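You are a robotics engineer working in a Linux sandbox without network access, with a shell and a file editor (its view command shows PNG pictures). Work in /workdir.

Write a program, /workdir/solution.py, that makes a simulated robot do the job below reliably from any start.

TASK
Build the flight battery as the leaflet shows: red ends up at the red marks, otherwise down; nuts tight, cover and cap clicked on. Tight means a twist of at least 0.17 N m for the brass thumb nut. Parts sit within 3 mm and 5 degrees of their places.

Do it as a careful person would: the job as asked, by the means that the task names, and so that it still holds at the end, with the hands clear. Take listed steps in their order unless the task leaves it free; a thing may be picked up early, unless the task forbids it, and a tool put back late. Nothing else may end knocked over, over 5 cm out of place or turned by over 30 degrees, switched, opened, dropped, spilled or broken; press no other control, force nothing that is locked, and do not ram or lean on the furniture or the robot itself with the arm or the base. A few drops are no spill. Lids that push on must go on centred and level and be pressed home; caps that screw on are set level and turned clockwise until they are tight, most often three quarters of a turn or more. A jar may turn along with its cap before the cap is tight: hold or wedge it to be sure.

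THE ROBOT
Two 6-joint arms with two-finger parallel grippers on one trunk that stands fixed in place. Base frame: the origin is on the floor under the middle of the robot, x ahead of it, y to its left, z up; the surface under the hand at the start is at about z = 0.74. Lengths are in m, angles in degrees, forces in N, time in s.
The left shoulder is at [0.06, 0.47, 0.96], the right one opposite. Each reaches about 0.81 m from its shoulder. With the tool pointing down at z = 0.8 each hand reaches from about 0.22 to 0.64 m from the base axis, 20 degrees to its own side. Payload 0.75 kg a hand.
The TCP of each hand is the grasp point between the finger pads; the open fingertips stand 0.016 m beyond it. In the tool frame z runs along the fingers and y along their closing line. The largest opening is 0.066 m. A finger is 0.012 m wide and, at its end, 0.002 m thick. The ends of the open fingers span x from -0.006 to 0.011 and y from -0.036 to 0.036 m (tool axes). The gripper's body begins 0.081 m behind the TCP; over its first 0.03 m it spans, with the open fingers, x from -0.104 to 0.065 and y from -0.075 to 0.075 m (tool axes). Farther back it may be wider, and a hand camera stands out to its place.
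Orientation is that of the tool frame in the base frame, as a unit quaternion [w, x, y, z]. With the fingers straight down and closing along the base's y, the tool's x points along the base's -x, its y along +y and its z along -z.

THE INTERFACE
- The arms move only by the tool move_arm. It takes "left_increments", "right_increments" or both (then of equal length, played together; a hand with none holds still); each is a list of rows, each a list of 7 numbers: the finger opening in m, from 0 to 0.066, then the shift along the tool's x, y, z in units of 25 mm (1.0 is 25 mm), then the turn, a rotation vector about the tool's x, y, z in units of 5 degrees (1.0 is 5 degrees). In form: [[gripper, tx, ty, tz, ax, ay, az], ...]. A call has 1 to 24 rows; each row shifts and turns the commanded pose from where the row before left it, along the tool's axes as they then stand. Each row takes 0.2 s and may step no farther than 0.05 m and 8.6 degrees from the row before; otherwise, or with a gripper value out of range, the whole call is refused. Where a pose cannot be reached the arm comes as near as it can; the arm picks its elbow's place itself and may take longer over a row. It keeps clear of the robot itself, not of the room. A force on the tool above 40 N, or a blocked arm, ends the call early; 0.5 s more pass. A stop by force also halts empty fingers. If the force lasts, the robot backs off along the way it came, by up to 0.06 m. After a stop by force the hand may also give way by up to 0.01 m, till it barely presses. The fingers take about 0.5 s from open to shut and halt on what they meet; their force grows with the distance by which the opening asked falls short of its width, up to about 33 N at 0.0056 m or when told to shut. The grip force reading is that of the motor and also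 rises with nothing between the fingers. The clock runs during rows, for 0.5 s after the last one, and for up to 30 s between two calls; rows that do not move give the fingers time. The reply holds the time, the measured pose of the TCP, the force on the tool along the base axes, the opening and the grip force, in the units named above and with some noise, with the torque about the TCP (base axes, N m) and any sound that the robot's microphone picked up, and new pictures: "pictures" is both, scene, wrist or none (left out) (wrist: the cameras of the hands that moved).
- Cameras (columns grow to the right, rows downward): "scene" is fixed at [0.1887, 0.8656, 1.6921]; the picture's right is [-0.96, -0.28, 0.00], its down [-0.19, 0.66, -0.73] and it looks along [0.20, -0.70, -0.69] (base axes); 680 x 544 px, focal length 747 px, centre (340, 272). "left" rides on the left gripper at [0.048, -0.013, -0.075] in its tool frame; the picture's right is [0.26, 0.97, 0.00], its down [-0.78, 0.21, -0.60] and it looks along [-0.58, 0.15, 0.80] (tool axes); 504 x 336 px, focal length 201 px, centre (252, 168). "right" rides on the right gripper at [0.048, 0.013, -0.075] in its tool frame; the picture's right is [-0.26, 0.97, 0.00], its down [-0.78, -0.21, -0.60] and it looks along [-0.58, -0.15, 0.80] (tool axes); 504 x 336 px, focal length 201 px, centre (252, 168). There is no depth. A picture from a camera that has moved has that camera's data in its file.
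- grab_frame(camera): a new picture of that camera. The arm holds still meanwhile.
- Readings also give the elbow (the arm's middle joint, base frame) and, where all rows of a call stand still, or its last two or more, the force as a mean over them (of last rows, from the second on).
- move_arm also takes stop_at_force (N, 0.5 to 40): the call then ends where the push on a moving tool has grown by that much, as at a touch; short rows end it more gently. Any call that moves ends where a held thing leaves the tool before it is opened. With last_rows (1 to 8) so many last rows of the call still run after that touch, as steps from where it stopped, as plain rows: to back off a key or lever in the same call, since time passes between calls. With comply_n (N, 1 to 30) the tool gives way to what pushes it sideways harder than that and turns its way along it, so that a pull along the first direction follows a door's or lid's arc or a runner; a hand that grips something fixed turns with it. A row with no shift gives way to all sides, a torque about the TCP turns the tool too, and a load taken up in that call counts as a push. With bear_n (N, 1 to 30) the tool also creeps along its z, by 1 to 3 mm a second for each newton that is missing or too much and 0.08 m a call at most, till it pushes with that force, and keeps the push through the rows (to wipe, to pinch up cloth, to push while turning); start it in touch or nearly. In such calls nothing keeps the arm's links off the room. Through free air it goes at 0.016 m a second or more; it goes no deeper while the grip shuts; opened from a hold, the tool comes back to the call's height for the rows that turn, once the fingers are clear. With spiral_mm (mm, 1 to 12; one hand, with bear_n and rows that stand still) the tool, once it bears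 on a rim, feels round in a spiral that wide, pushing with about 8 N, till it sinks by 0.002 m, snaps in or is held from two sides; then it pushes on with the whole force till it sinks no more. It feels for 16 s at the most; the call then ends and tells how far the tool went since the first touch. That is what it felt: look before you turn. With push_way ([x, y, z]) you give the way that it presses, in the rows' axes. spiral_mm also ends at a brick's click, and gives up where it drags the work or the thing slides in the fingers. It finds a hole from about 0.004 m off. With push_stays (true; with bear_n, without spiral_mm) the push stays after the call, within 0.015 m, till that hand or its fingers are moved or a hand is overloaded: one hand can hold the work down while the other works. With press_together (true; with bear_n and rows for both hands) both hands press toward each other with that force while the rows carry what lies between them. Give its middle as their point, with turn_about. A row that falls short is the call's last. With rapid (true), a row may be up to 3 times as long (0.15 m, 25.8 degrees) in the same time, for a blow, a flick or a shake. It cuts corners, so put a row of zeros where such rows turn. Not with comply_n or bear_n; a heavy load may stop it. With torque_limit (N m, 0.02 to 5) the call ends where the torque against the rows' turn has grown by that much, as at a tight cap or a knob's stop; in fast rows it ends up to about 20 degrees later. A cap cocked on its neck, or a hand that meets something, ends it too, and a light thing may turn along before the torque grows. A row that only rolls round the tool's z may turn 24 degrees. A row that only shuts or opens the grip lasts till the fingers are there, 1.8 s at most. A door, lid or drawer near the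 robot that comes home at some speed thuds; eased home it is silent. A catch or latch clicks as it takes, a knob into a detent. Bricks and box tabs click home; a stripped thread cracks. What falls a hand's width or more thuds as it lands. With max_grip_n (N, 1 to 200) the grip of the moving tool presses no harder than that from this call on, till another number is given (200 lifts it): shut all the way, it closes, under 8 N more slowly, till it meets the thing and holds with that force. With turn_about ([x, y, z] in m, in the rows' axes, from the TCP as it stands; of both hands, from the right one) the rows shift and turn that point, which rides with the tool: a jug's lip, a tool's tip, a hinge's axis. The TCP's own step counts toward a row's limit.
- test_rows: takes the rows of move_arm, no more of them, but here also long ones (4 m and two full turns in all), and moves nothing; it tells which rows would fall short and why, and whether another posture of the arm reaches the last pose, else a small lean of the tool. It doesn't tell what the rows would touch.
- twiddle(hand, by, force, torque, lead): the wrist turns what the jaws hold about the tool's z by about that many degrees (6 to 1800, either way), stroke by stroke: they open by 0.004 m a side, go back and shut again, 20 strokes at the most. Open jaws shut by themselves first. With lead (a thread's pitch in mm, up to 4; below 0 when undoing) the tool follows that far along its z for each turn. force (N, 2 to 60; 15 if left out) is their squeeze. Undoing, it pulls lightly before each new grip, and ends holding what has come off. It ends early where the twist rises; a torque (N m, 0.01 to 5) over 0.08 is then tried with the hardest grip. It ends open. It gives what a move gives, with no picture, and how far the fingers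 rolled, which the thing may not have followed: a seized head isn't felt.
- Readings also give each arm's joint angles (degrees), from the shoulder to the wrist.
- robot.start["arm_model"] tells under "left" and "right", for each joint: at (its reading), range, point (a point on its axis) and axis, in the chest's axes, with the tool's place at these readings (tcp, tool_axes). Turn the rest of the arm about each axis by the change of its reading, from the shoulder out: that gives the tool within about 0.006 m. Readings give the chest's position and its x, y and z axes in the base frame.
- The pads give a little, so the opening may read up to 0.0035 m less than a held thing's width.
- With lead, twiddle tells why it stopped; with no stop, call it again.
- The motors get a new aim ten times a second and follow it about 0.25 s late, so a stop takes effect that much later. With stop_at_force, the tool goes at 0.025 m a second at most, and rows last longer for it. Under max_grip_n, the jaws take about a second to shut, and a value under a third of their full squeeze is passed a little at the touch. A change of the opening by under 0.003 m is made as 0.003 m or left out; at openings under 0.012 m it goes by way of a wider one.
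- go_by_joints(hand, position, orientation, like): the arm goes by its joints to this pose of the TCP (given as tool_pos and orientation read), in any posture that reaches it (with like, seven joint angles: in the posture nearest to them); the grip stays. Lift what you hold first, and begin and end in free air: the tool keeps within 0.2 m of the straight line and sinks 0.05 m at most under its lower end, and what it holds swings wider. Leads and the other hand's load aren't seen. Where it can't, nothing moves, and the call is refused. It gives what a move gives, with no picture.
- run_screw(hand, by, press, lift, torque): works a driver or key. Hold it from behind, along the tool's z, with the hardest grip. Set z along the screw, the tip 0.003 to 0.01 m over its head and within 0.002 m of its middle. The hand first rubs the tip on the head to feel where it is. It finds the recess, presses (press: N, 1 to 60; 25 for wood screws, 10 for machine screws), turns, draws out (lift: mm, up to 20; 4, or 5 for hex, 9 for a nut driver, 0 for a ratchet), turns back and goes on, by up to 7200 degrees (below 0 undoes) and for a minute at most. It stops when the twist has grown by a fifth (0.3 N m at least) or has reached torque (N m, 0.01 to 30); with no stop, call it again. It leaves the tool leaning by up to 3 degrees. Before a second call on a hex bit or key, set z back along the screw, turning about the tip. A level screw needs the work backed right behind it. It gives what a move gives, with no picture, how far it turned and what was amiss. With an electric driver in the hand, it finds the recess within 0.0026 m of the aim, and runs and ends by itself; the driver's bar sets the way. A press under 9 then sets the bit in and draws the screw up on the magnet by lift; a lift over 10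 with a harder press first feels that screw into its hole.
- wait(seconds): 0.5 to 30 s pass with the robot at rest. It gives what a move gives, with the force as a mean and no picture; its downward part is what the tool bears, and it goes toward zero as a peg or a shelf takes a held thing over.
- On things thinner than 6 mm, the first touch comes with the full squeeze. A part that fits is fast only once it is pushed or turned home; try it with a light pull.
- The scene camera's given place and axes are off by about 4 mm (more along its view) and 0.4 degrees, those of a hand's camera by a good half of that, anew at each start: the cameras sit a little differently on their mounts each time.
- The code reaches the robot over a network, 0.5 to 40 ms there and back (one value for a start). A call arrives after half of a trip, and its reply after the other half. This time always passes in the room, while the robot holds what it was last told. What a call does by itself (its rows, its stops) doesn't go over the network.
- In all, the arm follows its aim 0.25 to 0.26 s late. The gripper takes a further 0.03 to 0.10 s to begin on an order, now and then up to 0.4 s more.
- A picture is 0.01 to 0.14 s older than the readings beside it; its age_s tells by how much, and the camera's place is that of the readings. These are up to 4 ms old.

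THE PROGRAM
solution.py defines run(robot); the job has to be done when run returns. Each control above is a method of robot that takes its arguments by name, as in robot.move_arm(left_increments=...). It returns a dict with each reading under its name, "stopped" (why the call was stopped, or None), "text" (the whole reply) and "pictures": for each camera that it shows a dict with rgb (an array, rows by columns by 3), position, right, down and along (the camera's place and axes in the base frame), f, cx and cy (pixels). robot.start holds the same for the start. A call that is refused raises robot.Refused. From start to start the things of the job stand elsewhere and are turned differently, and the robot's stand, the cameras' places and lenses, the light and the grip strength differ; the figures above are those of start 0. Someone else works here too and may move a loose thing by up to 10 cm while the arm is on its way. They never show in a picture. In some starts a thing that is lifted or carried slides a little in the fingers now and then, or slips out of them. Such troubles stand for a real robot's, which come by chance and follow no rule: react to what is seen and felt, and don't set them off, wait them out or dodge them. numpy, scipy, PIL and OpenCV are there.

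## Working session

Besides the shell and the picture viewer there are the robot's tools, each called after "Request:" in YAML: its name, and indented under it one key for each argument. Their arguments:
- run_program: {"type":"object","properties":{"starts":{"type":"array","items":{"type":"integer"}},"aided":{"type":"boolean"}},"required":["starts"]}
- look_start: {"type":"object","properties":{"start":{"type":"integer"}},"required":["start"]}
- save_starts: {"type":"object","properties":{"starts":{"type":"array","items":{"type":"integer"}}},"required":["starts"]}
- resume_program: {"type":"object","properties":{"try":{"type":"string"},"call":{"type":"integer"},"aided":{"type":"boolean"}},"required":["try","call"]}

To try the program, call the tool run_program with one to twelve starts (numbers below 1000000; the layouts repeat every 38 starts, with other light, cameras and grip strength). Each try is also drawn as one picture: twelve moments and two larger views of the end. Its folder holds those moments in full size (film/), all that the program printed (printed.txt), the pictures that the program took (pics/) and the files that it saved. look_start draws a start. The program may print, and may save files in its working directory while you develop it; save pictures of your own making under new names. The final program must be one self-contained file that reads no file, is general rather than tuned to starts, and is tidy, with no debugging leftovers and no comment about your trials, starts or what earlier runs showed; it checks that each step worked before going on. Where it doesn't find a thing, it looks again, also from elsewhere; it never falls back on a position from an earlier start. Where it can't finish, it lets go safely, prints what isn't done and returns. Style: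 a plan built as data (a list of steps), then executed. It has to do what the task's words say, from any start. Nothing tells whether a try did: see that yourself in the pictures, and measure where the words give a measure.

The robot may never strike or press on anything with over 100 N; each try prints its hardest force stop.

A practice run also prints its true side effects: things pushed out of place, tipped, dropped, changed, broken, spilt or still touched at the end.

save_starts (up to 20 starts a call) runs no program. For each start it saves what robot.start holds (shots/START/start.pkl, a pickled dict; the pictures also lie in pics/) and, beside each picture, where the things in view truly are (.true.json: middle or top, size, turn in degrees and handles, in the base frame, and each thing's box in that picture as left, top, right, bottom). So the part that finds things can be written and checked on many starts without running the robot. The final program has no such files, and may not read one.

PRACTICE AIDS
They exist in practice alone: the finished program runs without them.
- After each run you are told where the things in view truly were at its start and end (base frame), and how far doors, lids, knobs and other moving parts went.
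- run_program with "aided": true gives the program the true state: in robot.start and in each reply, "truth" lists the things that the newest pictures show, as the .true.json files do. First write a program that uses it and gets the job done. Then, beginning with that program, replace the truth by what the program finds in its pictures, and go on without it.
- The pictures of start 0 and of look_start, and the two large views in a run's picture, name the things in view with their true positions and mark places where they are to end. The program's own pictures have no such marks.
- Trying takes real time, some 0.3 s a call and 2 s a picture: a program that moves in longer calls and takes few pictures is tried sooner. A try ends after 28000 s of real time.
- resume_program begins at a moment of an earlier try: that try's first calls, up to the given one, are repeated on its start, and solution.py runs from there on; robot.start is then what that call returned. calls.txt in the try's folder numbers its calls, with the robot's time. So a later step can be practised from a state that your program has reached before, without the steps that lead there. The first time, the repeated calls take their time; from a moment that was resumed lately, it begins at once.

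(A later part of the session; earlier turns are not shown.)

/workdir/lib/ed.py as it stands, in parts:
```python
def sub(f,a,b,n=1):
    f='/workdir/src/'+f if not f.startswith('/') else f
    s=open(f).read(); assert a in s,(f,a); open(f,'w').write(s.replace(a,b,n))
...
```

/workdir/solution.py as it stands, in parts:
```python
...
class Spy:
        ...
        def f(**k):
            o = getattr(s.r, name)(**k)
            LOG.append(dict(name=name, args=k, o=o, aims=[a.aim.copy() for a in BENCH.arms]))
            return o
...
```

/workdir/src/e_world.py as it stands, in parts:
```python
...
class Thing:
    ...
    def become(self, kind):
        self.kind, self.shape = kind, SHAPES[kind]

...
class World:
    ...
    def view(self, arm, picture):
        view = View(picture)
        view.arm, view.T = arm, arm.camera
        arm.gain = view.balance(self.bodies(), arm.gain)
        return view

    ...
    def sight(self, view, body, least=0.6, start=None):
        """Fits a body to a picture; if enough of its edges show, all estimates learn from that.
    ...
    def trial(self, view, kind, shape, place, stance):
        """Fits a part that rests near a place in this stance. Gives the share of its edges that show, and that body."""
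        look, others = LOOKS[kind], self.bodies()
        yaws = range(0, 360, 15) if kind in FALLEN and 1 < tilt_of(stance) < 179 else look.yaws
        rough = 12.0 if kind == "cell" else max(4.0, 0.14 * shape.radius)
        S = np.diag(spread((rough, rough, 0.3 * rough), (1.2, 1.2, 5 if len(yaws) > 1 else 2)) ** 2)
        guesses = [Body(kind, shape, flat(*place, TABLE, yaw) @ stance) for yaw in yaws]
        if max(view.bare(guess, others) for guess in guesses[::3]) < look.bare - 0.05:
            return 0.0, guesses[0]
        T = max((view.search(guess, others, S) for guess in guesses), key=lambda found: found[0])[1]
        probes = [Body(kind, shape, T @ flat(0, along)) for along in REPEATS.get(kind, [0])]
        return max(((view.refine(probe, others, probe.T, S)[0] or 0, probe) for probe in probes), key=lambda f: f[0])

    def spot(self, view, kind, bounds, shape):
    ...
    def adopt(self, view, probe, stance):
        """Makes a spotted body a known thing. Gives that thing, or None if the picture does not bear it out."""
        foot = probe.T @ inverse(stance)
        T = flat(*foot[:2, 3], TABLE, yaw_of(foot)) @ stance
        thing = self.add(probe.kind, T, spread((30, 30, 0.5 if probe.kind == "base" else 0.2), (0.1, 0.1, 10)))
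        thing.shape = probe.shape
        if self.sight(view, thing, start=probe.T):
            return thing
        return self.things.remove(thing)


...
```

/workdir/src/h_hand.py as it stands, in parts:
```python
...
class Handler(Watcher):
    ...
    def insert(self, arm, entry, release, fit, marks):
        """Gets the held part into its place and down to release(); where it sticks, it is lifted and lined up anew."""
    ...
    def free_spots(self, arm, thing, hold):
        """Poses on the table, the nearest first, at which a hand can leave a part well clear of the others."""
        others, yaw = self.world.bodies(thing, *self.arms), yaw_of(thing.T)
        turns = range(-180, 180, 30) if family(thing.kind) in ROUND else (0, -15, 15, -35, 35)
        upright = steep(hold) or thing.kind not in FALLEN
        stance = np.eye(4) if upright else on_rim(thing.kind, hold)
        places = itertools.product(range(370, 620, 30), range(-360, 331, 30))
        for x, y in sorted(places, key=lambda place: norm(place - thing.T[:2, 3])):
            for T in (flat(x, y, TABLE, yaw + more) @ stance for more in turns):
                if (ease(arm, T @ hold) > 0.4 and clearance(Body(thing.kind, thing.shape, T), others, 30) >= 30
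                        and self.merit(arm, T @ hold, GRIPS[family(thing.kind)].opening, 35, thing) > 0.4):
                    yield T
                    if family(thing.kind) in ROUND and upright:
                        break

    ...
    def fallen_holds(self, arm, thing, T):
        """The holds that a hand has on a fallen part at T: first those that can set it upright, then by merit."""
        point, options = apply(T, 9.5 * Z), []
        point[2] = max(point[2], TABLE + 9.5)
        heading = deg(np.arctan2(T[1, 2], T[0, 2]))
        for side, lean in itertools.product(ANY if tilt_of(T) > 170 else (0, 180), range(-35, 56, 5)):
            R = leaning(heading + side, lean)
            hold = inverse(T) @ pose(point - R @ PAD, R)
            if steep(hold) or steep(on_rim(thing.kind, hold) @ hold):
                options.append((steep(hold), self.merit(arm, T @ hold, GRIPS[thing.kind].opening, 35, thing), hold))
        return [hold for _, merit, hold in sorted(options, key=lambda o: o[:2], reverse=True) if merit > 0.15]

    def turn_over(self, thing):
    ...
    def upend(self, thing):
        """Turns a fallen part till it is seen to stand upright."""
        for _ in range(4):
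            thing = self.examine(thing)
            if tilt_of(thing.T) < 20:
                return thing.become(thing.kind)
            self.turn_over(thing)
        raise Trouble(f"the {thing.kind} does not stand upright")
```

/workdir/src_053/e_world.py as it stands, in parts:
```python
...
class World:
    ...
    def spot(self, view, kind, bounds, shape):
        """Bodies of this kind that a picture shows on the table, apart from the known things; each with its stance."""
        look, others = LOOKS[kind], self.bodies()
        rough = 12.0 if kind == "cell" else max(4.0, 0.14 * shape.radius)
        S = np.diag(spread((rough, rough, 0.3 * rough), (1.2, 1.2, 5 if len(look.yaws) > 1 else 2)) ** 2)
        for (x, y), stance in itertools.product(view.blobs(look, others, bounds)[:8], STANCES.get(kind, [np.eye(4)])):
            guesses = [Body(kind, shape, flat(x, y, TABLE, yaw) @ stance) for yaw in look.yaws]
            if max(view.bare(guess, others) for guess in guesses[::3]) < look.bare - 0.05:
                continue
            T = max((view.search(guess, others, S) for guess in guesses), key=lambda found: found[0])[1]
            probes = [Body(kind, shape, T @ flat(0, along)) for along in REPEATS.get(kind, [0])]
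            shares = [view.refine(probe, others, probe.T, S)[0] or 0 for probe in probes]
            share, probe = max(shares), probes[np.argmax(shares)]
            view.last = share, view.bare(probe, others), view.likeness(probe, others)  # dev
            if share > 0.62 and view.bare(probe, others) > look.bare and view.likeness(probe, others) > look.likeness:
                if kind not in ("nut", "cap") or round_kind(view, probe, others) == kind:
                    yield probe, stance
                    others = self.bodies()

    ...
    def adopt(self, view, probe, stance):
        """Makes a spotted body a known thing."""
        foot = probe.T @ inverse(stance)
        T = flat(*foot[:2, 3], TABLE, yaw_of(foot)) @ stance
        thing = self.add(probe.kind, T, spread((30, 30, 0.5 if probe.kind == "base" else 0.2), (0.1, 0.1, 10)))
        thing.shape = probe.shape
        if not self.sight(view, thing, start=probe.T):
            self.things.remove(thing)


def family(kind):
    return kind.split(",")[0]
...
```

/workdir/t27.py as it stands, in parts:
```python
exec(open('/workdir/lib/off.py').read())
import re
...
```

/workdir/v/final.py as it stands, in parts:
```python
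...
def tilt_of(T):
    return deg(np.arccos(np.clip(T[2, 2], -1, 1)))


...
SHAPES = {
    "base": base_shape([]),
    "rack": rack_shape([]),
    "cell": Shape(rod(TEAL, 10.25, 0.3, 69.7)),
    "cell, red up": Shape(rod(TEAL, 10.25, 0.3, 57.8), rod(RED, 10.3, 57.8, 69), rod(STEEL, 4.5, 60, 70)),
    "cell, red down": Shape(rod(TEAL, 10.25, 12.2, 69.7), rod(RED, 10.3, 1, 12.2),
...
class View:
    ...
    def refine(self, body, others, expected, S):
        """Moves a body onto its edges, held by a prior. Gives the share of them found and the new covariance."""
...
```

View /workdir/v/m.png

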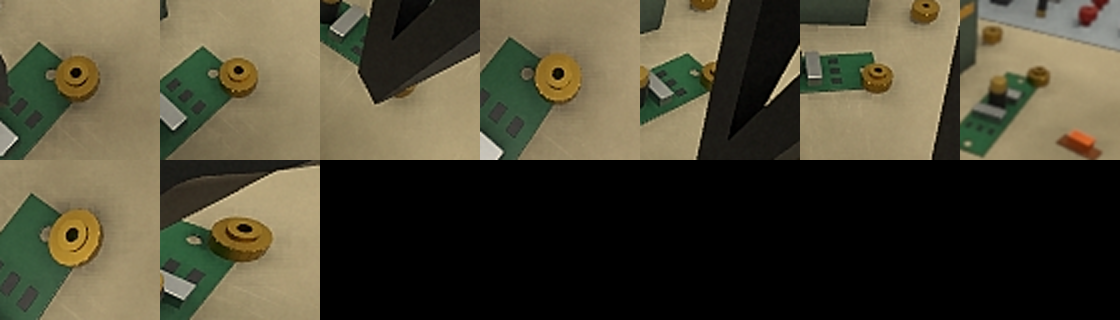

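```bash
cd /workdir && cat > e.py <<'EOF'
import sys; sys.path.insert(0,'/workdir/lib')
from ed import *
sub('e_world.py','''        if self.sight(view, thing, start=probe.T):
            return thing
        return self.things.remove(thing)
''','''        if not self.sight(view, thing, start=probe.T):
            self.things.remove(thing)
            return None
        return thing
''')
sub('e_world.py','''"""Fits a part that rests near a place in this stance. Gives the share of its edges that show, and that body."""''','''"""Fits a part that rests near a place in this stance. Gives the share of its edges that show, and the body."""''')
sub('e_world.py','''        return max(((view.refine(probe, others, probe.T, S)[0] or 0, probe) for probe in probes), key=lambda f: f[0])
''','''        shares = [view.refine(probe, others, probe.T, S)[0] or 0 for probe in probes]
        return max(shares), probes[np.argmax(shares)]
''')
sub('h_hand.py','''        return [hold for _, merit, hold in sorted(options, key=lambda o: o[:2], reverse=True) if merit > 0.15]
''','''        options.sort(key=lambda option: option[:2], reverse=True)
        return [hold for _, merit, hold in options if merit > 0.15]
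''')
sub('h_hand.py','''            if tilt_of(thing.T) < 20:
                return thing.become(thing.kind)
''','''            if tilt_of(thing.T) < 20:
                thing.shape = SHAPES[thing.kind]
                return
''')
sub('h_hand.py','"""Poses on the table, the nearest first, at which a hand can leave a part well clear of the others."""','''"""Poses on the table, the nearest first, at which a hand can leave a part well clear of the others.

        A nut or cap that cannot be set upright from this hold is left on its rim.
        """''')
EOF
python3 e.py && python3 final.py && diff v/final_053.py solution.py; rm -rf src_057; cp -r src src_057; cp solution.py v/final_057.py
```

```text
326a327,343
> # A nut or the cap after a fall: its outline and hollow, which show in any light, and the tilts at which
> # it may have come to rest, each with the head start that it gets when their fits are compared.
> Fallen = collections.namedtuple("Fallen", "shape tilts")
> FALLEN = {
>     "nut": Fallen(Shape(rod(BRASS, 12.5, 4.5, 14, bore=3.3, shade=1), rod(BRASS, 7, 0, 5, bore=3.3, shade=1),
>                         rod((49, 35, 9), 3.4, 1, 13, traced=False, shade=1)), {0: 0.05, 41: 0, 90: 0, 180: 0}),
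>     "cap": Fallen(Shape(rod(YELLOW, 12.25, 10, 14, shade=1), rod(YELLOW, 12.25, 0, 11, bore=7.9, shade=1),
>                         rod((68, 54, 9), 8, 1, 11, traced=False, shade=1)), {0: 0, 90: 0.05, 180: 0.12}),
> }
> 
> 
> def tumbled(kind, tilt):
>     """The stance of a fallen part whose top is tipped ahead by this angle."""
>     shape, R = FALLEN[kind].shape, about(1, rad(tilt))
>     T = pose(-R @ shape.middle * (1, 1, 0), R)
>     return shifted(T, -lowest(Body(kind, shape, T)) * Z)
> 
755c772
<         self.P, self.leaflet = np.zeros((0, 0)), []
---
>         self.P, self.leaflet, self.dropped = np.zeros((0, 0)), [], set()
774a792,793
>         if thing.taken is not None:
>             self.dropped.add(thing.kind)
868,869c887,888
<     def spot(self, view, kind, bounds, shape):
<         """Bodies of this kind that a picture shows on the table, apart from the known things; each with its stance."""
---
>     def trial(self, view, kind, shape, place, stance):
>         """Fits a part that rests near a place in this stance. Gives the share of its edges that show, and the body."""
870a890
>         yaws = range(0, 360, 15) if kind in FALLEN and 1 < tilt_of(stance) < 179 else look.yaws
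872,880c892,907
<         S = np.diag(spread((rough, rough, 0.3 * rough), (1.2, 1.2, 5 if len(look.yaws) > 1 else 2)) ** 2)
<         for (x, y), stance in itertools.product(view.blobs(look, others, bounds)[:8], STANCES.get(kind, [np.eye(4)])):
<             guesses = [Body(kind, shape, flat(x, y, TABLE, yaw) @ stance) for yaw in look.yaws]
<             if max(view.bare(guess, others) for guess in guesses[::3]) < look.bare - 0.05:
<                 continue
<             T = max((view.search(guess, others, S) for guess in guesses), key=lambda found: found[0])[1]
<             probes = [Body(kind, shape, T @ flat(0, along)) for along in REPEATS.get(kind, [0])]
<             shares = [view.refine(probe, others, probe.T, S)[0] or 0 for probe in probes]
<             share, probe = max(shares), probes[np.argmax(shares)]
---
>         S = np.diag(spread((rough, rough, 0.3 * rough), (1.2, 1.2, 5 if len(yaws) > 1 else 2)) ** 2)
>         guesses = [Body(kind, shape, flat(*place, TABLE, yaw) @ stance) for yaw in yaws]
>         if max(view.bare(guess, others) for guess in guesses[::3]) < look.bare - 0.05:
>             return 0.0, guesses[0]
>         T = max((view.search(guess, others, S) for guess in guesses), key=lambda found: found[0])[1]
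>         probes = [Body(kind, shape, T @ flat(0, along)) for along in REPEATS.get(kind, [0])]
>         shares = [view.refine(probe, others, probe.T, S)[0] or 0 for probe in probes]
>         return max(shares), probes[np.argmax(shares)]
> 
>     def spot(self, view, kind, bounds, shape):
>         """Bodies of this kind that a picture shows on the table, apart from the known things; each with its stance."""
>         look, stances = LOOKS[kind], STANCES.get(kind, [np.eye(4)])
>         if kind in FALLEN and kind in self.dropped:
>             shape, stances = FALLEN[kind].shape, [tumbled(kind, tilt) for tilt in FALLEN[kind].tilts]
>         for place, stance in itertools.product(view.blobs(look, self.bodies(), bounds)[:8], stances):
>             others, (share, probe) = self.bodies(), self.trial(view, kind, shape, place, stance)
882c909
<                 if kind not in ("nut", "cap") or round_kind(view, probe, others) == kind:
---
>                 if kind not in FALLEN or round_kind(view, probe, others) == kind or tilt_of(stance) > 1 and share > 0.8:
884d910
<                     others = self.bodies()
898c924
<         """Makes a spotted body a known thing."""
---
>         """Makes a spotted body a known thing. Gives that thing, or None if the picture does not bear it out."""
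904a931,932
>             return None
>         return thing
1168c1196
<     def behold(self, arm, point, distance, roll=0.0, floor=0.0):
---
>     def behold(self, arm, point, distance, roll=0.0, floor=0.0, leans=(0, 10, 20, 30, 40)):
1172c1200
<         for lean, swing, more in itertools.product((0, 10, 20, 30, 40), (0, -20, 20), (0, 40, 80)):
---
>         for lean, swing, more in itertools.product(leans, (0, -20, 20), (0, 40, 80)):
1336a1365,1366
>         if kind in self.missing():
>             self.world.dropped.add(kind)
1339a1370,1384
>     def examine(self, thing):
>         """Finds out, by close views from above and aslant, how a fallen part rests. Gives it anew."""
>         world, kind, middle = self.world, thing.kind, apply(thing.T, thing.shape.middle)
>         views = [self.behold(self.right, middle, 150, leans=leans) for leans in ((30, 40, 50), (0, 10, 20, 30, 40))]
>         world.forget(thing)
>         options = []
>         for tilt, favour in FALLEN[kind].tilts.items():
>             fits = [world.trial(view, kind, FALLEN[kind].shape, middle[:2], tumbled(kind, tilt)) for view in views]
>             options.append((np.mean([share for share, _ in fits]) + favour, tilt, fits[-1][1]))
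>         _, tilt, probe = max(options, key=lambda option: option[0])
>         thing = world.adopt(views[-1], probe, tumbled(kind, tilt))
>         if not thing:
>             raise Trouble(f"the {kind} is not where it was")
>         return thing
> 
1397a1443,1452
> def steep(T):
>     """Whether the tool points down steeply enough for the hand's body to clear a level top."""
>     return T[2, 2] < -np.cos(rad(LEANS[-1] + 1)) and T[2, 0] < np.sin(rad(37))
> 
> 
> def on_rim(kind, hold):
>     """The stance of a fallen part on its rim, with this hold on its upper side."""
>     return tumbled(kind, 90) @ flat(0, 0, 0, -deg(np.arctan2(hold[1, 2], hold[0, 2])))
> 
> 
1609c1664,1667
<         """Poses on the table, the nearest first, at which a hand can leave a part well clear of the others."""
---
>         """Poses on the table, the nearest first, at which a hand can leave a part well clear of the others.
> 
>         A nut or cap that cannot be set upright from this hold is left on its rim.
>         """
1611a1670,1671
>         upright = steep(hold) or thing.kind not in FALLEN
>         stance = np.eye(4) if upright else on_rim(thing.kind, hold)
1614c1674
<             for T in (flat(x, y, TABLE, yaw + more) for more in turns):
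---
>             for T in (flat(x, y, TABLE, yaw + more) @ stance for more in turns):
1618c1678
<                     if family(thing.kind) in ROUND:
---
>                     if family(thing.kind) in ROUND and upright:
1672a1733,1766
>     def fallen_holds(self, arm, thing, T):
>         """The holds that a hand has on a fallen part at T: first those that can set it upright, then by merit."""
>         point, options = apply(T, 9.5 * Z), []
>         point[2] = max(point[2], TABLE + 9.5)
>         heading = deg(np.arctan2(T[1, 2], T[0, 2]))
>         for side, lean in itertools.product(ANY if tilt_of(T) > 170 else (0, 180), range(-35, 56, 5)):
>             R = leaning(heading + side, lean)
>             hold = inverse(T) @ pose(point - R @ PAD, R)
>             if steep(hold) or steep(on_rim(thing.kind, hold) @ hold):
>                 options.append((steep(hold), self.merit(arm, T @ hold, GRIPS[thing.kind].opening, 35, thing), hold))
>         options.sort(key=lambda option: option[:2], reverse=True)
>         return [hold for _, merit, hold in options if merit > 0.15]
> 
>     def turn_over(self, thing):
>         """Sets a fallen part upright or, if no grip allows that, on its rim such that the next grip will."""
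>         arm = self.right
>         for hold in self.fallen_holds(arm, thing, thing.T):
>             for spot in itertools.islice(self.free_spots(arm, thing, hold), 200):
>                 if steep(hold) or any(map(steep, self.fallen_holds(arm, thing, spot))):
>                     self.take(arm, thing, hold)
>                     self.watch(arm, [], 1.0)
>                     return self.set_down(arm, spot)
>         raise Trouble(f"no grip suits the fallen {thing.kind}")
> 
>     def upend(self, thing):
>         """Turns a fallen part till it is seen to stand upright."""
>         for _ in range(4):
>             thing = self.examine(thing)
>             if tilt_of(thing.T) < 20:
>                 thing.shape = SHAPES[thing.kind]
>                 return
>             self.turn_over(thing)
>         raise Trouble(f"the {thing.kind} does not stand upright")
> 
1710a1805,1807
>         for part in self.world.of(kind) if kind in FALLEN else ():
>             if not part.placed and (part.shape is FALLEN[kind].shape or tilt_of(part.T) > 20):
>                 self.upend(part)
```

Request:
run_program:
  starts: [230,231,232,233,234,235,236,237,238,239,240,241]

```text
start 230: the program ran to its end; ended at 1619 s after 938 calls; force stops 0; side effects: none; picture: runs/057_start230/film.png
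truly, at the start (base frame, m): round cell middle [0.403, 0.189, 0.781], turned 65.0 degrees; round cell middle [0.449, 0.168, 0.781], turned 65.0 degrees; round cell middle [0.382, 0.144, 0.781], turned 65.0 degrees; round cell middle [0.428, 0.123, 0.781], turned 65.0 degrees; round cell middle [0.361, 0.098, 0.781], turned 65.0 degrees; round cell middle [0.407, 0.077, 0.781], turned 65.0 degrees; round cell middle [0.34, 0.053, 0.781], turned 65.0 degrees; round cell middle [0.386, 0.032, 0.781], turned 65.0 degrees; link frame middle [0.559, 0.229, 0.748], turned -72.0 degrees; copper link middle [0.407, -0.064, 0.746], turned -61.0 degrees; copper link middle [0.457, -0.132, 0.746], turned -71.0 degrees; copper link middle [0.431, -0.231, 0.746], turned -69.0 degrees; copper link middle [0.467, -0.279, 0.746], turned -74.0 degrees; balance board middle [0.559, -0.25, 0.756], turned -94.0 degrees; brass thumb nut middle [0.474, -0.384, 0.747], turned -99.0 degrees; brass thumb nut middle [0.541, -0.4, 0.747], turned -98.0 degrees
truly, at the end (base frame, m): battery cover middle [0.574, -0.03, 0.822], turned -90.0 degrees; connector cap middle [0.575, -0.03, 0.87], turned -62.0 degrees; thumb nut middle [0.47, -0.478, 0.749], turned -90.0 degrees; cell holder middle [0.395, 0.11, 0.751], turned -115.0 degrees; thumb nut middle [0.528, -0.478, 0.749], turned -90.0 degrees; thumb nut middle [0.47, -0.535, 0.749], turned -90.0 degrees; thumb nut middle [0.528, -0.535, 0.749], turned -90.0 degrees; stub aerial middle [0.59, -0.475, 0.761], turned -90.0 degrees; nose camera middle [0.586, -0.535, 0.752], turned -90.0 degrees; motor arm middle [0.47, -0.642, 0.754], turned -90.0 degrees; small battery middle [0.655, -0.505, 0.753], turned -90.0 degrees; scrap tray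 middle [0.655, 0.525, 0.754], turned -90.0 degrees; battery base middle [0.574, -0.03, 0.799], turned -90.0 degrees

start 231: the program ran to its end; ended at 1576 s after 902 calls; force stops 0; side effects: none; picture: runs/057_start231/film.png
truly, at the start (base frame, m): round cell middle [0.39, 0.272, 0.781], turned 102.0 degrees; round cell middle [0.439, 0.282, 0.781], turned 102.0 degrees; round cell middle [0.4, 0.223, 0.781], turned 102.0 degrees; round cell middle [0.449, 0.233, 0.781], turned 102.0 degrees; round cell middle [0.411, 0.174, 0.781], turned 102.0 degrees; round cell middle [0.46, 0.184, 0.781], turned 102.0 degrees; round cell middle [0.421, 0.125, 0.781], turned 102.0 degrees; round cell middle [0.47, 0.135, 0.781], turned 102.0 degrees; link frame middle [0.603, 0.268, 0.748], turned -104.0 degrees; copper link middle [0.36, -0.084, 0.746], turned -98.0 degrees; copper link middle [0.383, -0.145, 0.746], turned -103.0 degrees; copper link middle [0.485, -0.185, 0.746], turned -74.0 degrees; copper link middle [0.486, -0.312, 0.746], turned -112.0 degrees; balance board middle [0.571, -0.257, 0.756], turned -88.0 degrees; brass thumb nut middle [0.421, -0.295, 0.747], turned -75.0 degrees; brass thumb nut middle [0.542, -0.415, 0.747], turned -119.0 degrees
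truly, at the end (base frame, m): battery cover middle [0.575, -0.031, 0.822], turned -90.0 degrees; connector cap middle [0.575, -0.031, 0.87], turned 5.0 degrees; cell holder middle [0.43, 0.203, 0.751], turned -78.0 degrees; thumb nut middle [0.47, -0.478, 0.749], turned -90.0 degrees; thumb nut middle [0.528, -0.478, 0.749], turned -90.0 degrees; thumb nut middle [0.47, -0.535, 0.749], turned -90.0 degrees; thumb nut middle [0.528, -0.535, 0.749], turned -90.0 degrees; stub aerial middle [0.59, -0.475, 0.761], turned -90.0 degrees; nose camera middle [0.586, -0.535, 0.752], turned -90.0 degrees; motor arm middle [0.47, -0.642, 0.754], turned -90.0 degrees; small battery middle [0.655, -0.505, 0.753], turned -90.0 degrees; battery base middle [0.575, -0.031, 0.799], turned -90.0 degrees; scrap tray middle [0.655, 0.525, 0.754], turned -90.0 degrees; motor arm middle [0.528, -0.642, 0.754], turned -90.0 degrees

start 232: the program ran to its end; ended at 1611 s after 949 calls; force stops 0; side effects: none; picture: runs/057_start232/film.png
truly, at the start (base frame, m): round cell middle [0.424, 0.241, 0.781], turned 61.0 degrees; round cell middle [0.468, 0.218, 0.781], turned 61.0 degrees; round cell middle [0.4, 0.198, 0.781], turned 61.0 degrees; round cell middle [0.444, 0.174, 0.781], turned 61.0 degrees; round cell middle [0.376, 0.154, 0.781], turned 61.0 degrees; round cell middle [0.42, 0.13, 0.781], turned 61.0 degrees; round cell middle [0.352, 0.11, 0.781], turned 61.0 degrees; round cell middle [0.396, 0.086, 0.781], turned 61.0 degrees; link frame middle [0.635, 0.26, 0.748], turned -91.0 degrees; copper link middle [0.425, -0.078, 0.746], turned -94.0 degrees; copper link middle [0.384, -0.12, 0.746], turned -61.0 degrees; copper link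 middle [0.455, -0.222, 0.746], turned -103.0 degrees; copper link middle [0.381, -0.33, 0.746], turned -59.0 degrees; balance board middle [0.548, -0.242, 0.756], turned -90.0 degrees; brass thumb nut middle [0.467, -0.382, 0.747], turned -100.0 degrees; battery cover middle [0.649, -0.242, 0.78], turned -98.0 degrees
truly, at the end (base frame, m): battery cover middle [0.574, -0.03, 0.822], turned -90.0 degrees; connector cap middle [0.575, -0.031, 0.87], turned -62.0 degrees; cell holder middle [0.41, 0.164, 0.751], turned -119.0 degrees; thumb nut middle [0.47, -0.478, 0.749], turned -90.0 degrees; thumb nut middle [0.528, -0.478, 0.749], turned -90.0 degrees; thumb nut middle [0.47, -0.535, 0.749], turned -90.0 degrees; thumb nut middle [0.528, -0.535, 0.749], turned -90.0 degrees; stub aerial middle [0.59, -0.475, 0.761], turned -90.0 degrees; nose camera middle [0.587, -0.535, 0.752], turned -90.0 degrees; motor arm middle [0.47, -0.641, 0.754], turned -90.0 degrees; small battery middle [0.655, -0.505, 0.753], turned -90.0 degrees; battery base middle [0.574, -0.03, 0.799], turned -90.0 degrees

start 233: the program ran to its end; ended at 1632 s after 926 calls; force stops 0; side effects: none; picture: runs/057_start233/film.png
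truly, at the start (base frame, m): round cell middle [0.514, 0.331, 0.781], turned 73.0 degrees; round cell middle [0.562, 0.317, 0.781], turned 73.0 degrees; round cell middle [0.499, 0.283, 0.781], turned 73.0 degrees; round cell middle [0.547, 0.269, 0.781], turned 73.0 degrees; round cell middle [0.485, 0.236, 0.781], turned 73.0 degrees; round cell middle [0.533, 0.221, 0.781], turned 73.0 degrees; round cell middle [0.471, 0.188, 0.781], turned 73.0 degrees; round cell middle [0.519, 0.173, 0.781], turned 73.0 degrees; link frame middle [0.665, 0.218, 0.748], turned -90.0 degrees; copper link middle [0.432, -0.147, 0.746], turned -69.0 degrees; copper link middle [0.445, -0.233, 0.746], turned -93.0 degrees; copper link middle [0.382, -0.285, 0.746], turned -115.0 degrees; copper link middle [0.352, -0.226, 0.746], turned -88.0 degrees; balance board middle [0.552, -0.264, 0.756], turned -93.0 degrees; brass thumb nut middle [0.429, -0.375, 0.747], turned -96.0 degrees; brass thumb nut middle [0.493, -0.382, 0.747], turned -108.0 degrees
truly, at the end (base frame, m): battery cover middle [0.574, -0.031, 0.822], turned -90.0 degrees; connector cap middle [0.575, -0.031, 0.87], turned -105.0 degrees; thumb nut middle [0.47, -0.478, 0.749], turned -90.0 degrees; cell holder middle [0.516, 0.252, 0.751], turned -107.0 degrees; thumb nut middle [0.528, -0.478, 0.749], turned -90.0 degrees; thumb nut middle [0.47, -0.535, 0.749], turned -90.0 degrees; thumb nut middle [0.528, -0.535, 0.749], turned -90.0 degrees; stub aerial middle [0.59, -0.475, 0.761], turned -90.0 degrees; nose camera middle [0.586, -0.535, 0.752], turned -90.0 degrees; motor arm middle [0.47, -0.642, 0.754], turned -90.0 degrees; small battery middle [0.655, -0.505, 0.753], turned -90.0 degrees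; battery base middle [0.574, -0.031, 0.799], turned -90.0 degrees; scrap tray middle [0.655, 0.525, 0.754], turned -90.0 degrees
copper link 2: the link is not where it was

start 234: the program ran to its end; ended at 1573 s after 879 calls; force stops 0; side effects: none; picture: runs/057_start234/film.png
truly, at the start (base frame, m): round cell middle [0.35, 0.175, 0.781], turned 122.0 degrees; round cell middle [0.392, 0.201, 0.781], turned 122.0 degrees; round cell middle [0.376, 0.133, 0.781], turned 122.0 degrees; round cell middle [0.419, 0.159, 0.781], turned 122.0 degrees; round cell middle [0.402, 0.09, 0.781], turned 122.0 degrees; round cell middle [0.445, 0.117, 0.781], turned 122.0 degrees; round cell middle [0.429, 0.048, 0.781], turned 122.0 degrees; round cell middle [0.471, 0.074, 0.781], turned 122.0 degrees; link frame middle [0.634, 0.201, 0.748], turned -89.0 degrees; copper link middle [0.434, -0.082, 0.746], turned -66.0 degrees; copper link middle [0.374, -0.129, 0.746], turned -93.0 degrees; copper link middle [0.435, -0.292, 0.746], turned -99.0 degrees; copper link middle [0.445, -0.347, 0.746], turned -92.0 degrees; balance board middle [0.549, -0.242, 0.756], turned -86.0 degrees; brass thumb nut middle [0.462, -0.396, 0.747], turned -74.0 degrees; brass thumb nut middle [0.542, -0.372, 0.747], turned -89.0 degrees
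truly, at the end (base frame, m): battery cover middle [0.576, -0.03, 0.822], turned -90.0 degrees; connector cap middle [0.576, -0.03, 0.87], turned -96.0 degrees; thumb nut middle [0.47, -0.478, 0.749], turned -90.0 degrees; cell holder middle [0.411, 0.124, 0.751], turned -58.0 degrees; thumb nut middle [0.528, -0.478, 0.749], turned -90.0 degrees; thumb nut middle [0.47, -0.535, 0.749], turned -90.0 degrees; thumb nut middle [0.528, -0.535, 0.749], turned -90.0 degrees; stub aerial middle [0.59, -0.475, 0.761], turned -90.0 degrees; nose camera middle [0.587, -0.535, 0.752], turned -90.0 degrees; motor arm middle [0.47, -0.641, 0.754], turned -90.0 degrees; small battery middle [0.655, -0.505, 0.753], turned -90.0 degrees; battery base middle [0.576, -0.03, 0.799], turned -90.0 degrees; scrap tray middle [0.655, 0.525, 0.754], turned -90.0 degrees

start 235: the program ran to its end; ended at 1637 s after 947 calls; force stops 0; side effects: none; picture: runs/057_start235/film.png
truly, at the start (base frame, m): round cell middle [0.354, 0.152, 0.781], turned 106.0 degrees; round cell middle [0.403, 0.165, 0.781], turned 106.0 degrees; round cell middle [0.368, 0.103, 0.781], turned 106.0 degrees; round cell middle [0.416, 0.117, 0.781], turned 106.0 degrees; round cell middle [0.381, 0.055, 0.781], turned 106.0 degrees; round cell middle [0.429, 0.069, 0.781], turned 106.0 degrees; round cell middle [0.395, 0.007, 0.781], turned 106.0 degrees; round cell middle [0.443, 0.02, 0.781], turned 106.0 degrees; link frame middle [0.639, 0.175, 0.748], turned -100.0 degrees; copper link middle [0.424, -0.154, 0.746], turned -119.0 degrees; copper link middle [0.372, -0.206, 0.746], turned -78.0 degrees; copper link middle [0.426, -0.282, 0.746], turned -99.0 degrees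; copper link middle [0.431, -0.334, 0.746], turned -96.0 degrees; balance board middle [0.548, -0.242, 0.756], turned -87.0 degrees; brass thumb nut middle [0.509, -0.406, 0.747], turned -96.0 degrees; brass thumb nut middle [0.584, -0.38, 0.747], turned -106.0 degrees
truly, at the end (base frame, m): battery cover middle [0.575, -0.03, 0.822], turned -90.0 degrees; connector cap middle [0.575, -0.03, 0.869], turned -97.0 degrees; thumb nut middle [0.47, -0.478, 0.749], turned -90.0 degrees; thumb nut middle [0.47, -0.535, 0.749], turned -90.0 degrees; thumb nut middle [0.528, -0.478, 0.749], turned -90.0 degrees; cell holder middle [0.399, 0.086, 0.751], turned -74.0 degrees; thumb nut middle [0.528, -0.535, 0.749], turned -90.0 degrees; stub aerial middle [0.59, -0.475, 0.761], turned -90.0 degrees; nose camera middle [0.586, -0.535, 0.752], turned -90.0 degrees; motor arm middle [0.47, -0.642, 0.754], turned -90.0 degrees; small battery middle [0.655, -0.505, 0.753], turned -90.0 degrees; battery base middle [0.575, -0.03, 0.799], turned -90.0 degrees; motor arm middle [0.528, -0.642, 0.754], turned -90.0 degrees

start 236: the program ran to its end; ended at 1522 s after 895 calls; force stops 0; side effects: none; picture: runs/057_start236/film.png
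truly, at the start (base frame, m): round cell middle [0.432, 0.163, 0.781], turned 58.0 degrees; round cell middle [0.475, 0.136, 0.781], turned 58.0 degrees; round cell middle [0.405, 0.121, 0.781], turned 58.0 degrees; round cell middle [0.448, 0.094, 0.781], turned 58.0 degrees; round cell middle [0.379, 0.079, 0.781], turned 58.0 degrees; round cell middle [0.421, 0.052, 0.781], turned 58.0 degrees; round cell middle [0.352, 0.036, 0.781], turned 58.0 degrees; round cell middle [0.394, 0.01, 0.781], turned 58.0 degrees; link frame middle [0.587, 0.201, 0.748], turned -74.0 degrees; copper link middle [0.401, -0.062, 0.746], turned -81.0 degrees; copper link middle [0.458, -0.178, 0.746], turned -113.0 degrees; copper link middle [0.361, -0.181, 0.746], turned -81.0 degrees; copper link middle [0.404, -0.234, 0.746], turned -114.0 degrees; balance board middle [0.548, -0.249, 0.756], turned -87.0 degrees; brass thumb nut middle [0.449, -0.375, 0.747], turned -99.0 degrees; brass thumb nut middle [0.615, -0.409, 0.747], turned -72.0 degrees
truly, at the end (base frame, m): battery cover middle [0.575, -0.031, 0.822], turned -90.0 degrees; connector cap middle [0.576, -0.03, 0.87], turned -81.0 degrees; thumb nut middle [0.47, -0.478, 0.749], turned -90.0 degrees; thumb nut middle [0.528, -0.478, 0.749], turned -90.0 degrees; thumb nut middle [0.47, -0.535, 0.749], turned -90.0 degrees; cell holder middle [0.413, 0.086, 0.751], turned -122.0 degrees; thumb nut middle [0.528, -0.535, 0.749], turned -90.0 degrees; stub aerial middle [0.59, -0.475, 0.761], turned -90.0 degrees; nose camera middle [0.586, -0.535, 0.752], turned -90.0 degrees; motor arm middle [0.47, -0.642, 0.754], turned -90.0 degrees; small battery middle [0.655, -0.505, 0.753], turned -90.0 degrees;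 battery base middle [0.575, -0.031, 0.799], turned -90.0 degrees; motor arm middle [0.528, -0.642, 0.754], turned -90.0 degrees
link frame: the frame is not where it was

start 237: the program ran to its end; ended at 1574 s after 909 calls; force stops 0; side effects: none; picture: runs/057_start237/film.png
truly, at the start (base frame, m): round cell middle [0.325, 0.232, 0.781], turned 125.0 degrees; round cell middle [0.366, 0.261, 0.781], turned 125.0 degrees; round cell middle [0.353, 0.191, 0.781], turned 125.0 degrees; round cell middle [0.394, 0.22, 0.781], turned 125.0 degrees; round cell middle [0.382, 0.15, 0.781], turned 125.0 degrees; round cell middle [0.423, 0.179, 0.781], turned 125.0 degrees; round cell middle [0.41, 0.109, 0.781], turned 125.0 degrees; round cell middle [0.451, 0.138, 0.781], turned 125.0 degrees; link frame middle [0.602, 0.197, 0.748], turned -99.0 degrees; copper link middle [0.45, -0.168, 0.746], turned -108.0 degrees; copper link middle [0.422, -0.245, 0.746], turned -95.0 degrees; copper link middle [0.39, -0.199, 0.746], turned -102.0 degrees; copper link middle [0.405, -0.323, 0.746], turned -120.0 degrees; balance board middle [0.545, -0.229, 0.756], turned -95.0 degrees; brass thumb nut middle [0.547, -0.342, 0.747], turned -102.0 degrees; brass thumb nut middle [0.628, -0.398, 0.747], turned -104.0 degrees
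truly, at the end (base frame, m): battery cover middle [0.574, -0.03, 0.822], turned -90.0 degrees; connector cap middle [0.575, -0.03, 0.87], turned 75.0 degrees; cell holder middle [0.388, 0.185, 0.751], turned -55.0 degrees; thumb nut middle [0.47, -0.478, 0.749], turned -90.0 degrees; thumb nut middle [0.528, -0.478, 0.749], turned -90.0 degrees; thumb nut middle [0.47, -0.535, 0.749], turned -90.0 degrees; thumb nut middle [0.528, -0.535, 0.749], turned -90.0 degrees; stub aerial middle [0.59, -0.475, 0.761], turned -90.0 degrees; nose camera middle [0.587, -0.535, 0.752], turned -90.0 degrees; motor arm middle [0.47, -0.641, 0.754], turned -90.0 degrees; small battery middle [0.655, -0.505, 0.753], turned -90.0 degrees; battery base middle [0.574, -0.03, 0.799], turned -90.0 degrees; scrap tray middle [0.655, 0.525, 0.754], turned -90.0 degrees

start 238: the program ran to its end; ended at 1581 s after 898 calls; force stops 0; side effects: none; picture: runs/057_start238/film.png
truly, at the start (base frame, m): round cell middle [0.481, 0.322, 0.781], turned 70.0 degrees; round cell middle [0.528, 0.305, 0.781], turned 70.0 degrees; round cell middle [0.465, 0.275, 0.781], turned 70.0 degrees; round cell middle [0.512, 0.258, 0.781], turned 70.0 degrees; round cell middle [0.448, 0.228, 0.781], turned 70.0 degrees; round cell middle [0.495, 0.211, 0.781], turned 70.0 degrees; round cell middle [0.431, 0.181, 0.781], turned 70.0 degrees; round cell middle [0.478, 0.164, 0.781], turned 70.0 degrees; link frame middle [0.603, 0.179, 0.748], turned -91.0 degrees; copper link middle [0.469, -0.084, 0.746], turned -128.0 degrees; copper link middle [0.375, -0.17, 0.746], turned -116.0 degrees; copper link middle [0.468, -0.181, 0.746], turned -98.0 degrees; copper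 link middle [0.362, -0.246, 0.746], turned -116.0 degrees; balance board middle [0.545, -0.265, 0.756], turned -86.0 degrees; brass thumb nut middle [0.56, -0.419, 0.747], turned -82.0 degrees; brass thumb nut middle [0.622, -0.389, 0.747], turned -111.0 degrees
truly, at the end (base frame, m): battery cover middle [0.575, -0.031, 0.822], turned -90.0 degrees; connector cap middle [0.576, -0.03, 0.869], turned -40.0 degrees; cell holder middle [0.48, 0.243, 0.751], turned -110.0 degrees; thumb nut middle [0.47, -0.478, 0.749], turned -90.0 degrees; thumb nut middle [0.528, -0.478, 0.749], turned -90.0 degrees; thumb nut middle [0.47, -0.535, 0.749], turned -90.0 degrees; thumb nut middle [0.528, -0.535, 0.749], turned -90.0 degrees; stub aerial middle [0.59, -0.475, 0.761], turned -90.0 degrees; nose camera middle [0.586, -0.535, 0.752], turned -90.0 degrees; motor arm middle [0.47, -0.642, 0.754], turned -90.0 degrees; small battery middle [0.655, -0.505, 0.753], turned -90.0 degrees; battery base middle [0.575, -0.031, 0.799], turned -90.0 degrees; scrap tray middle [0.655, 0.525, 0.754], turned -90.0 degrees

start 239: the program ran to its end; ended at 1602 s after 912 calls; force stops 0; side effects: none; picture: runs/057_start239/film.png
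truly, at the start (base frame, m): round cell middle [0.394, 0.271, 0.781], turned 88.0 degrees; round cell middle [0.444, 0.269, 0.781], turned 88.0 degrees; round cell middle [0.392, 0.221, 0.781], turned 88.0 degrees; round cell middle [0.442, 0.219, 0.781], turned 88.0 degrees; round cell middle [0.39, 0.171, 0.781], turned 88.0 degrees; round cell middle [0.44, 0.169, 0.781], turned 88.0 degrees; round cell middle [0.389, 0.121, 0.781], turned 88.0 degrees; round cell middle [0.439, 0.119, 0.781], turned 88.0 degrees; link frame middle [0.591, 0.26, 0.748], turned -121.0 degrees; copper link middle [0.433, -0.123, 0.746], turned -124.0 degrees; copper link middle [0.457, -0.229, 0.746], turned -56.0 degrees; copper link middle [0.367, -0.247, 0.746], turned -107.0 degrees; copper link middle [0.41, -0.294, 0.746], turned -79.0 degrees; balance board middle [0.566, -0.264, 0.756], turned -90.0 degrees; brass thumb nut middle [0.427, -0.34, 0.747], turned -87.0 degrees; brass thumb nut middle [0.735, -0.342, 0.747], turned -102.0 degrees
truly, at the end (base frame, m): battery cover middle [0.575, -0.031, 0.822], turned -90.0 degrees; connector cap middle [0.575, -0.03, 0.87], turned -18.0 degrees; cell holder middle [0.416, 0.195, 0.751], turned -92.0 degrees; thumb nut middle [0.47, -0.478, 0.749], turned -90.0 degrees; thumb nut middle [0.528, -0.478, 0.749], turned -90.0 degrees; thumb nut middle [0.47, -0.535, 0.749], turned -90.0 degrees; thumb nut middle [0.528, -0.535, 0.749], turned -90.0 degrees; stub aerial middle [0.59, -0.475, 0.761], turned -90.0 degrees; nose camera middle [0.586, -0.535, 0.752], turned -90.0 degrees; motor arm middle [0.47, -0.642, 0.754], turned -90.0 degrees; small battery middle [0.655, -0.505, 0.753], turned -90.0 degrees; battery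 base middle [0.575, -0.031, 0.799], turned -90.0 degrees; scrap tray middle [0.655, 0.525, 0.754], turned -90.0 degrees; motor arm middle [0.528, -0.642, 0.754], turned -90.0 degrees

start 240: the program ran to its end; ended at 1625 s after 943 calls; force stops 0; side effects: none; picture: runs/057_start240/film.png
truly, at the start (base frame, m): round cell middle [0.339, 0.239, 0.781], turned 129.0 degrees; round cell middle [0.378, 0.27, 0.781], turned 129.0 degrees; round cell middle [0.37, 0.2, 0.781], turned 129.0 degrees; round cell middle [0.409, 0.231, 0.781], turned 129.0 degrees; round cell middle [0.402, 0.161, 0.781], turned 129.0 degrees; round cell middle [0.441, 0.192, 0.781], turned 129.0 degrees; round cell middle [0.433, 0.122, 0.781], turned 129.0 degrees; round cell middle [0.472, 0.153, 0.781], turned 129.0 degrees; link frame middle [0.657, 0.223, 0.748], turned -76.0 degrees; copper link middle [0.445, -0.176, 0.746], turned -90.0 degrees; copper link middle [0.381, -0.172, 0.746], turned -74.0 degrees; copper link middle [0.413, -0.238, 0.746], turned -124.0 degrees; copper link middle [0.452, -0.367, 0.746], turned -55.0 degrees; balance board middle [0.542, -0.246, 0.756], turned -90.0 degrees; brass thumb nut middle [0.574, -0.398, 0.747], turned -89.0 degrees; brass thumb nut middle [0.631, -0.391, 0.747], turned -97.0 degrees
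truly, at the end (base frame, m): battery cover middle [0.575, -0.031, 0.822], turned -90.0 degrees; connector cap middle [0.575, -0.03, 0.87], turned -111.0 degrees; cell holder middle [0.406, 0.196, 0.751], turned -51.0 degrees; thumb nut middle [0.47, -0.478, 0.749], turned -90.0 degrees; thumb nut middle [0.528, -0.478, 0.749], turned -90.0 degrees; thumb nut middle [0.47, -0.535, 0.749], turned -90.0 degrees; thumb nut middle [0.528, -0.535, 0.749], turned -90.0 degrees; stub aerial middle [0.59, -0.475, 0.761], turned -90.0 degrees; nose camera middle [0.586, -0.535, 0.752], turned -90.0 degrees; motor arm middle [0.47, -0.642, 0.754], turned -90.0 degrees; small battery middle [0.655, -0.505, 0.753], turned -90.0 degrees; scrap tray middle [0.655, 0.525, 0.754], turned -90.0 degrees; battery base middle [0.575, -0.031, 0.799], turned -90.0 degrees; motor arm middle [0.528, -0.642, 0.754], turned -90.0 degrees

start 241: the program ran to its end; ended at 1627 s after 923 calls; force stops 0; side effects: none; picture: runs/057_start241/film.png
truly, at the start (base frame, m): round cell middle [0.445, 0.246, 0.781], turned 86.0 degrees; round cell middle [0.494, 0.242, 0.781], turned 86.0 degrees; round cell middle [0.441, 0.196, 0.781], turned 86.0 degrees; round cell middle [0.491, 0.193, 0.781], turned 86.0 degrees; round cell middle [0.437, 0.147, 0.781], turned 86.0 degrees; round cell middle [0.487, 0.143, 0.781], turned 86.0 degrees; round cell middle [0.433, 0.097, 0.781], turned 86.0 degrees; round cell middle [0.483, 0.093, 0.781], turned 86.0 degrees; link frame middle [0.599, 0.272, 0.748], turned -56.0 degrees; copper link middle [0.428, -0.125, 0.746], turned -75.0 degrees; copper link middle [0.365, -0.153, 0.746], turned -85.0 degrees;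 copper link middle [0.387, -0.219, 0.746], turned -58.0 degrees; copper link middle [0.48, -0.331, 0.746], turned -103.0 degrees; balance board middle [0.569, -0.264, 0.756], turned -94.0 degrees; brass thumb nut middle [0.676, -0.311, 0.747], turned -60.0 degrees; brass thumb nut middle [0.492, -0.402, 0.747], turned -120.0 degrees
truly, at the end (base frame, m): battery cover middle [0.575, -0.03, 0.822], turned -90.0 degrees; connector cap middle [0.576, -0.03, 0.87], turned -11.0 degrees; thumb nut middle [0.47, -0.478, 0.749], turned -90.0 degrees; cell holder middle [0.464, 0.17, 0.751], turned -94.0 degrees; thumb nut middle [0.528, -0.478, 0.749], turned -90.0 degrees; thumb nut middle [0.47, -0.535, 0.749], turned -90.0 degrees; thumb nut middle [0.528, -0.535, 0.749], turned -90.0 degrees; stub aerial middle [0.59, -0.475, 0.761], turned -90.0 degrees; nose camera middle [0.587, -0.535, 0.752], turned -90.0 degrees; motor arm middle [0.47, -0.641, 0.754], turned -90.0 degrees; small battery middle [0.655, -0.505, 0.753], turned -90.0 degrees; scrap tray middle [0.655, 0.525, 0.754], turned -90.0 degrees; battery base middle [0.575, -0.03, 0.799], turned -90.0 degrees
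copper link 4: the link is not where it was
```

```bash
cd /workdir; head -12 runs/057_start232/calls.txt | cut -c1-250; sed -n 60,75p runs/057_start232/calls.txt | cut -c1-250; grep -c torque runs/057_start232/calls.txt; grep torque runs/057_start232/calls.txt | tail -12 | cut -c1-260; ls runs/057_start232/pics | head -8; cat runs/057_start232/pics/*_right.json | head -c 600
```

```text
1 0.9 s go_by_joints
2 4.5 s move_arm
3 5.2 s go_by_joints
4 8.0 s move_arm
5 8.0 s grab_frame
6 14.9 s move_arm
7 18.1 s move_arm
8 21.0 s move_arm
9 21.1 s grab_frame
10 26.4 s move_arm
11 29.3 s move_arm
12 33.3 s move_arm
60 120.4 s move_arm
61 121.5 s move_arm
62 123.5 s move_arm
63 123.5 s grab_frame
64 123.5 s grab_frame
65 125.4 s move_arm
66 129.0 s move_arm
67 132.3 s move_arm
68 132.3 s grab_frame
69 133.6 s move_arm
70 133.6 s grab_frame
71 134.8 s move_arm
72 136.5 s move_arm
73 137.7 s move_arm
74 137.7 s grab_frame
75 138.9 s move_arm
0
000_left.json
000_left.png
000_right.json
000_right.png
000_scene.json
000_scene.png
006_right.json
006_right.png
{"position": [0.2892, -0.0897, 1.0826], "right": [0.2501, 0.968, -0.0206], "down": [0.7843, -0.1901, 0.5907], "along": [0.5678, -0.1639, -0.8067], "f": 201.2, "cx": 252.0, "cy": 168.0, "age_s": 0.037}{"position": [0.4221, -0.1064, 0.9688], "right": [-0.4569, 0.8855, 0.0842], "down": [0.5276, 0.1935, 0.8271], "along": [0.7162, 0.4223, -0.5557], "f": 201.2, "cx": 252.0, "cy": 168.0, "age_s": 0.029}{"position": [0.3384, -0.174, 0.977], "right": [0.1294, 0.9915, 0.0147], "down": [0.8083, -0.1141, 0.5776], "along": [0.5744, -0.0628, -0.8162], "f": 201.2, "cx": 252.0, "cy": 168.0, "age_s": 0.04}{"po
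```

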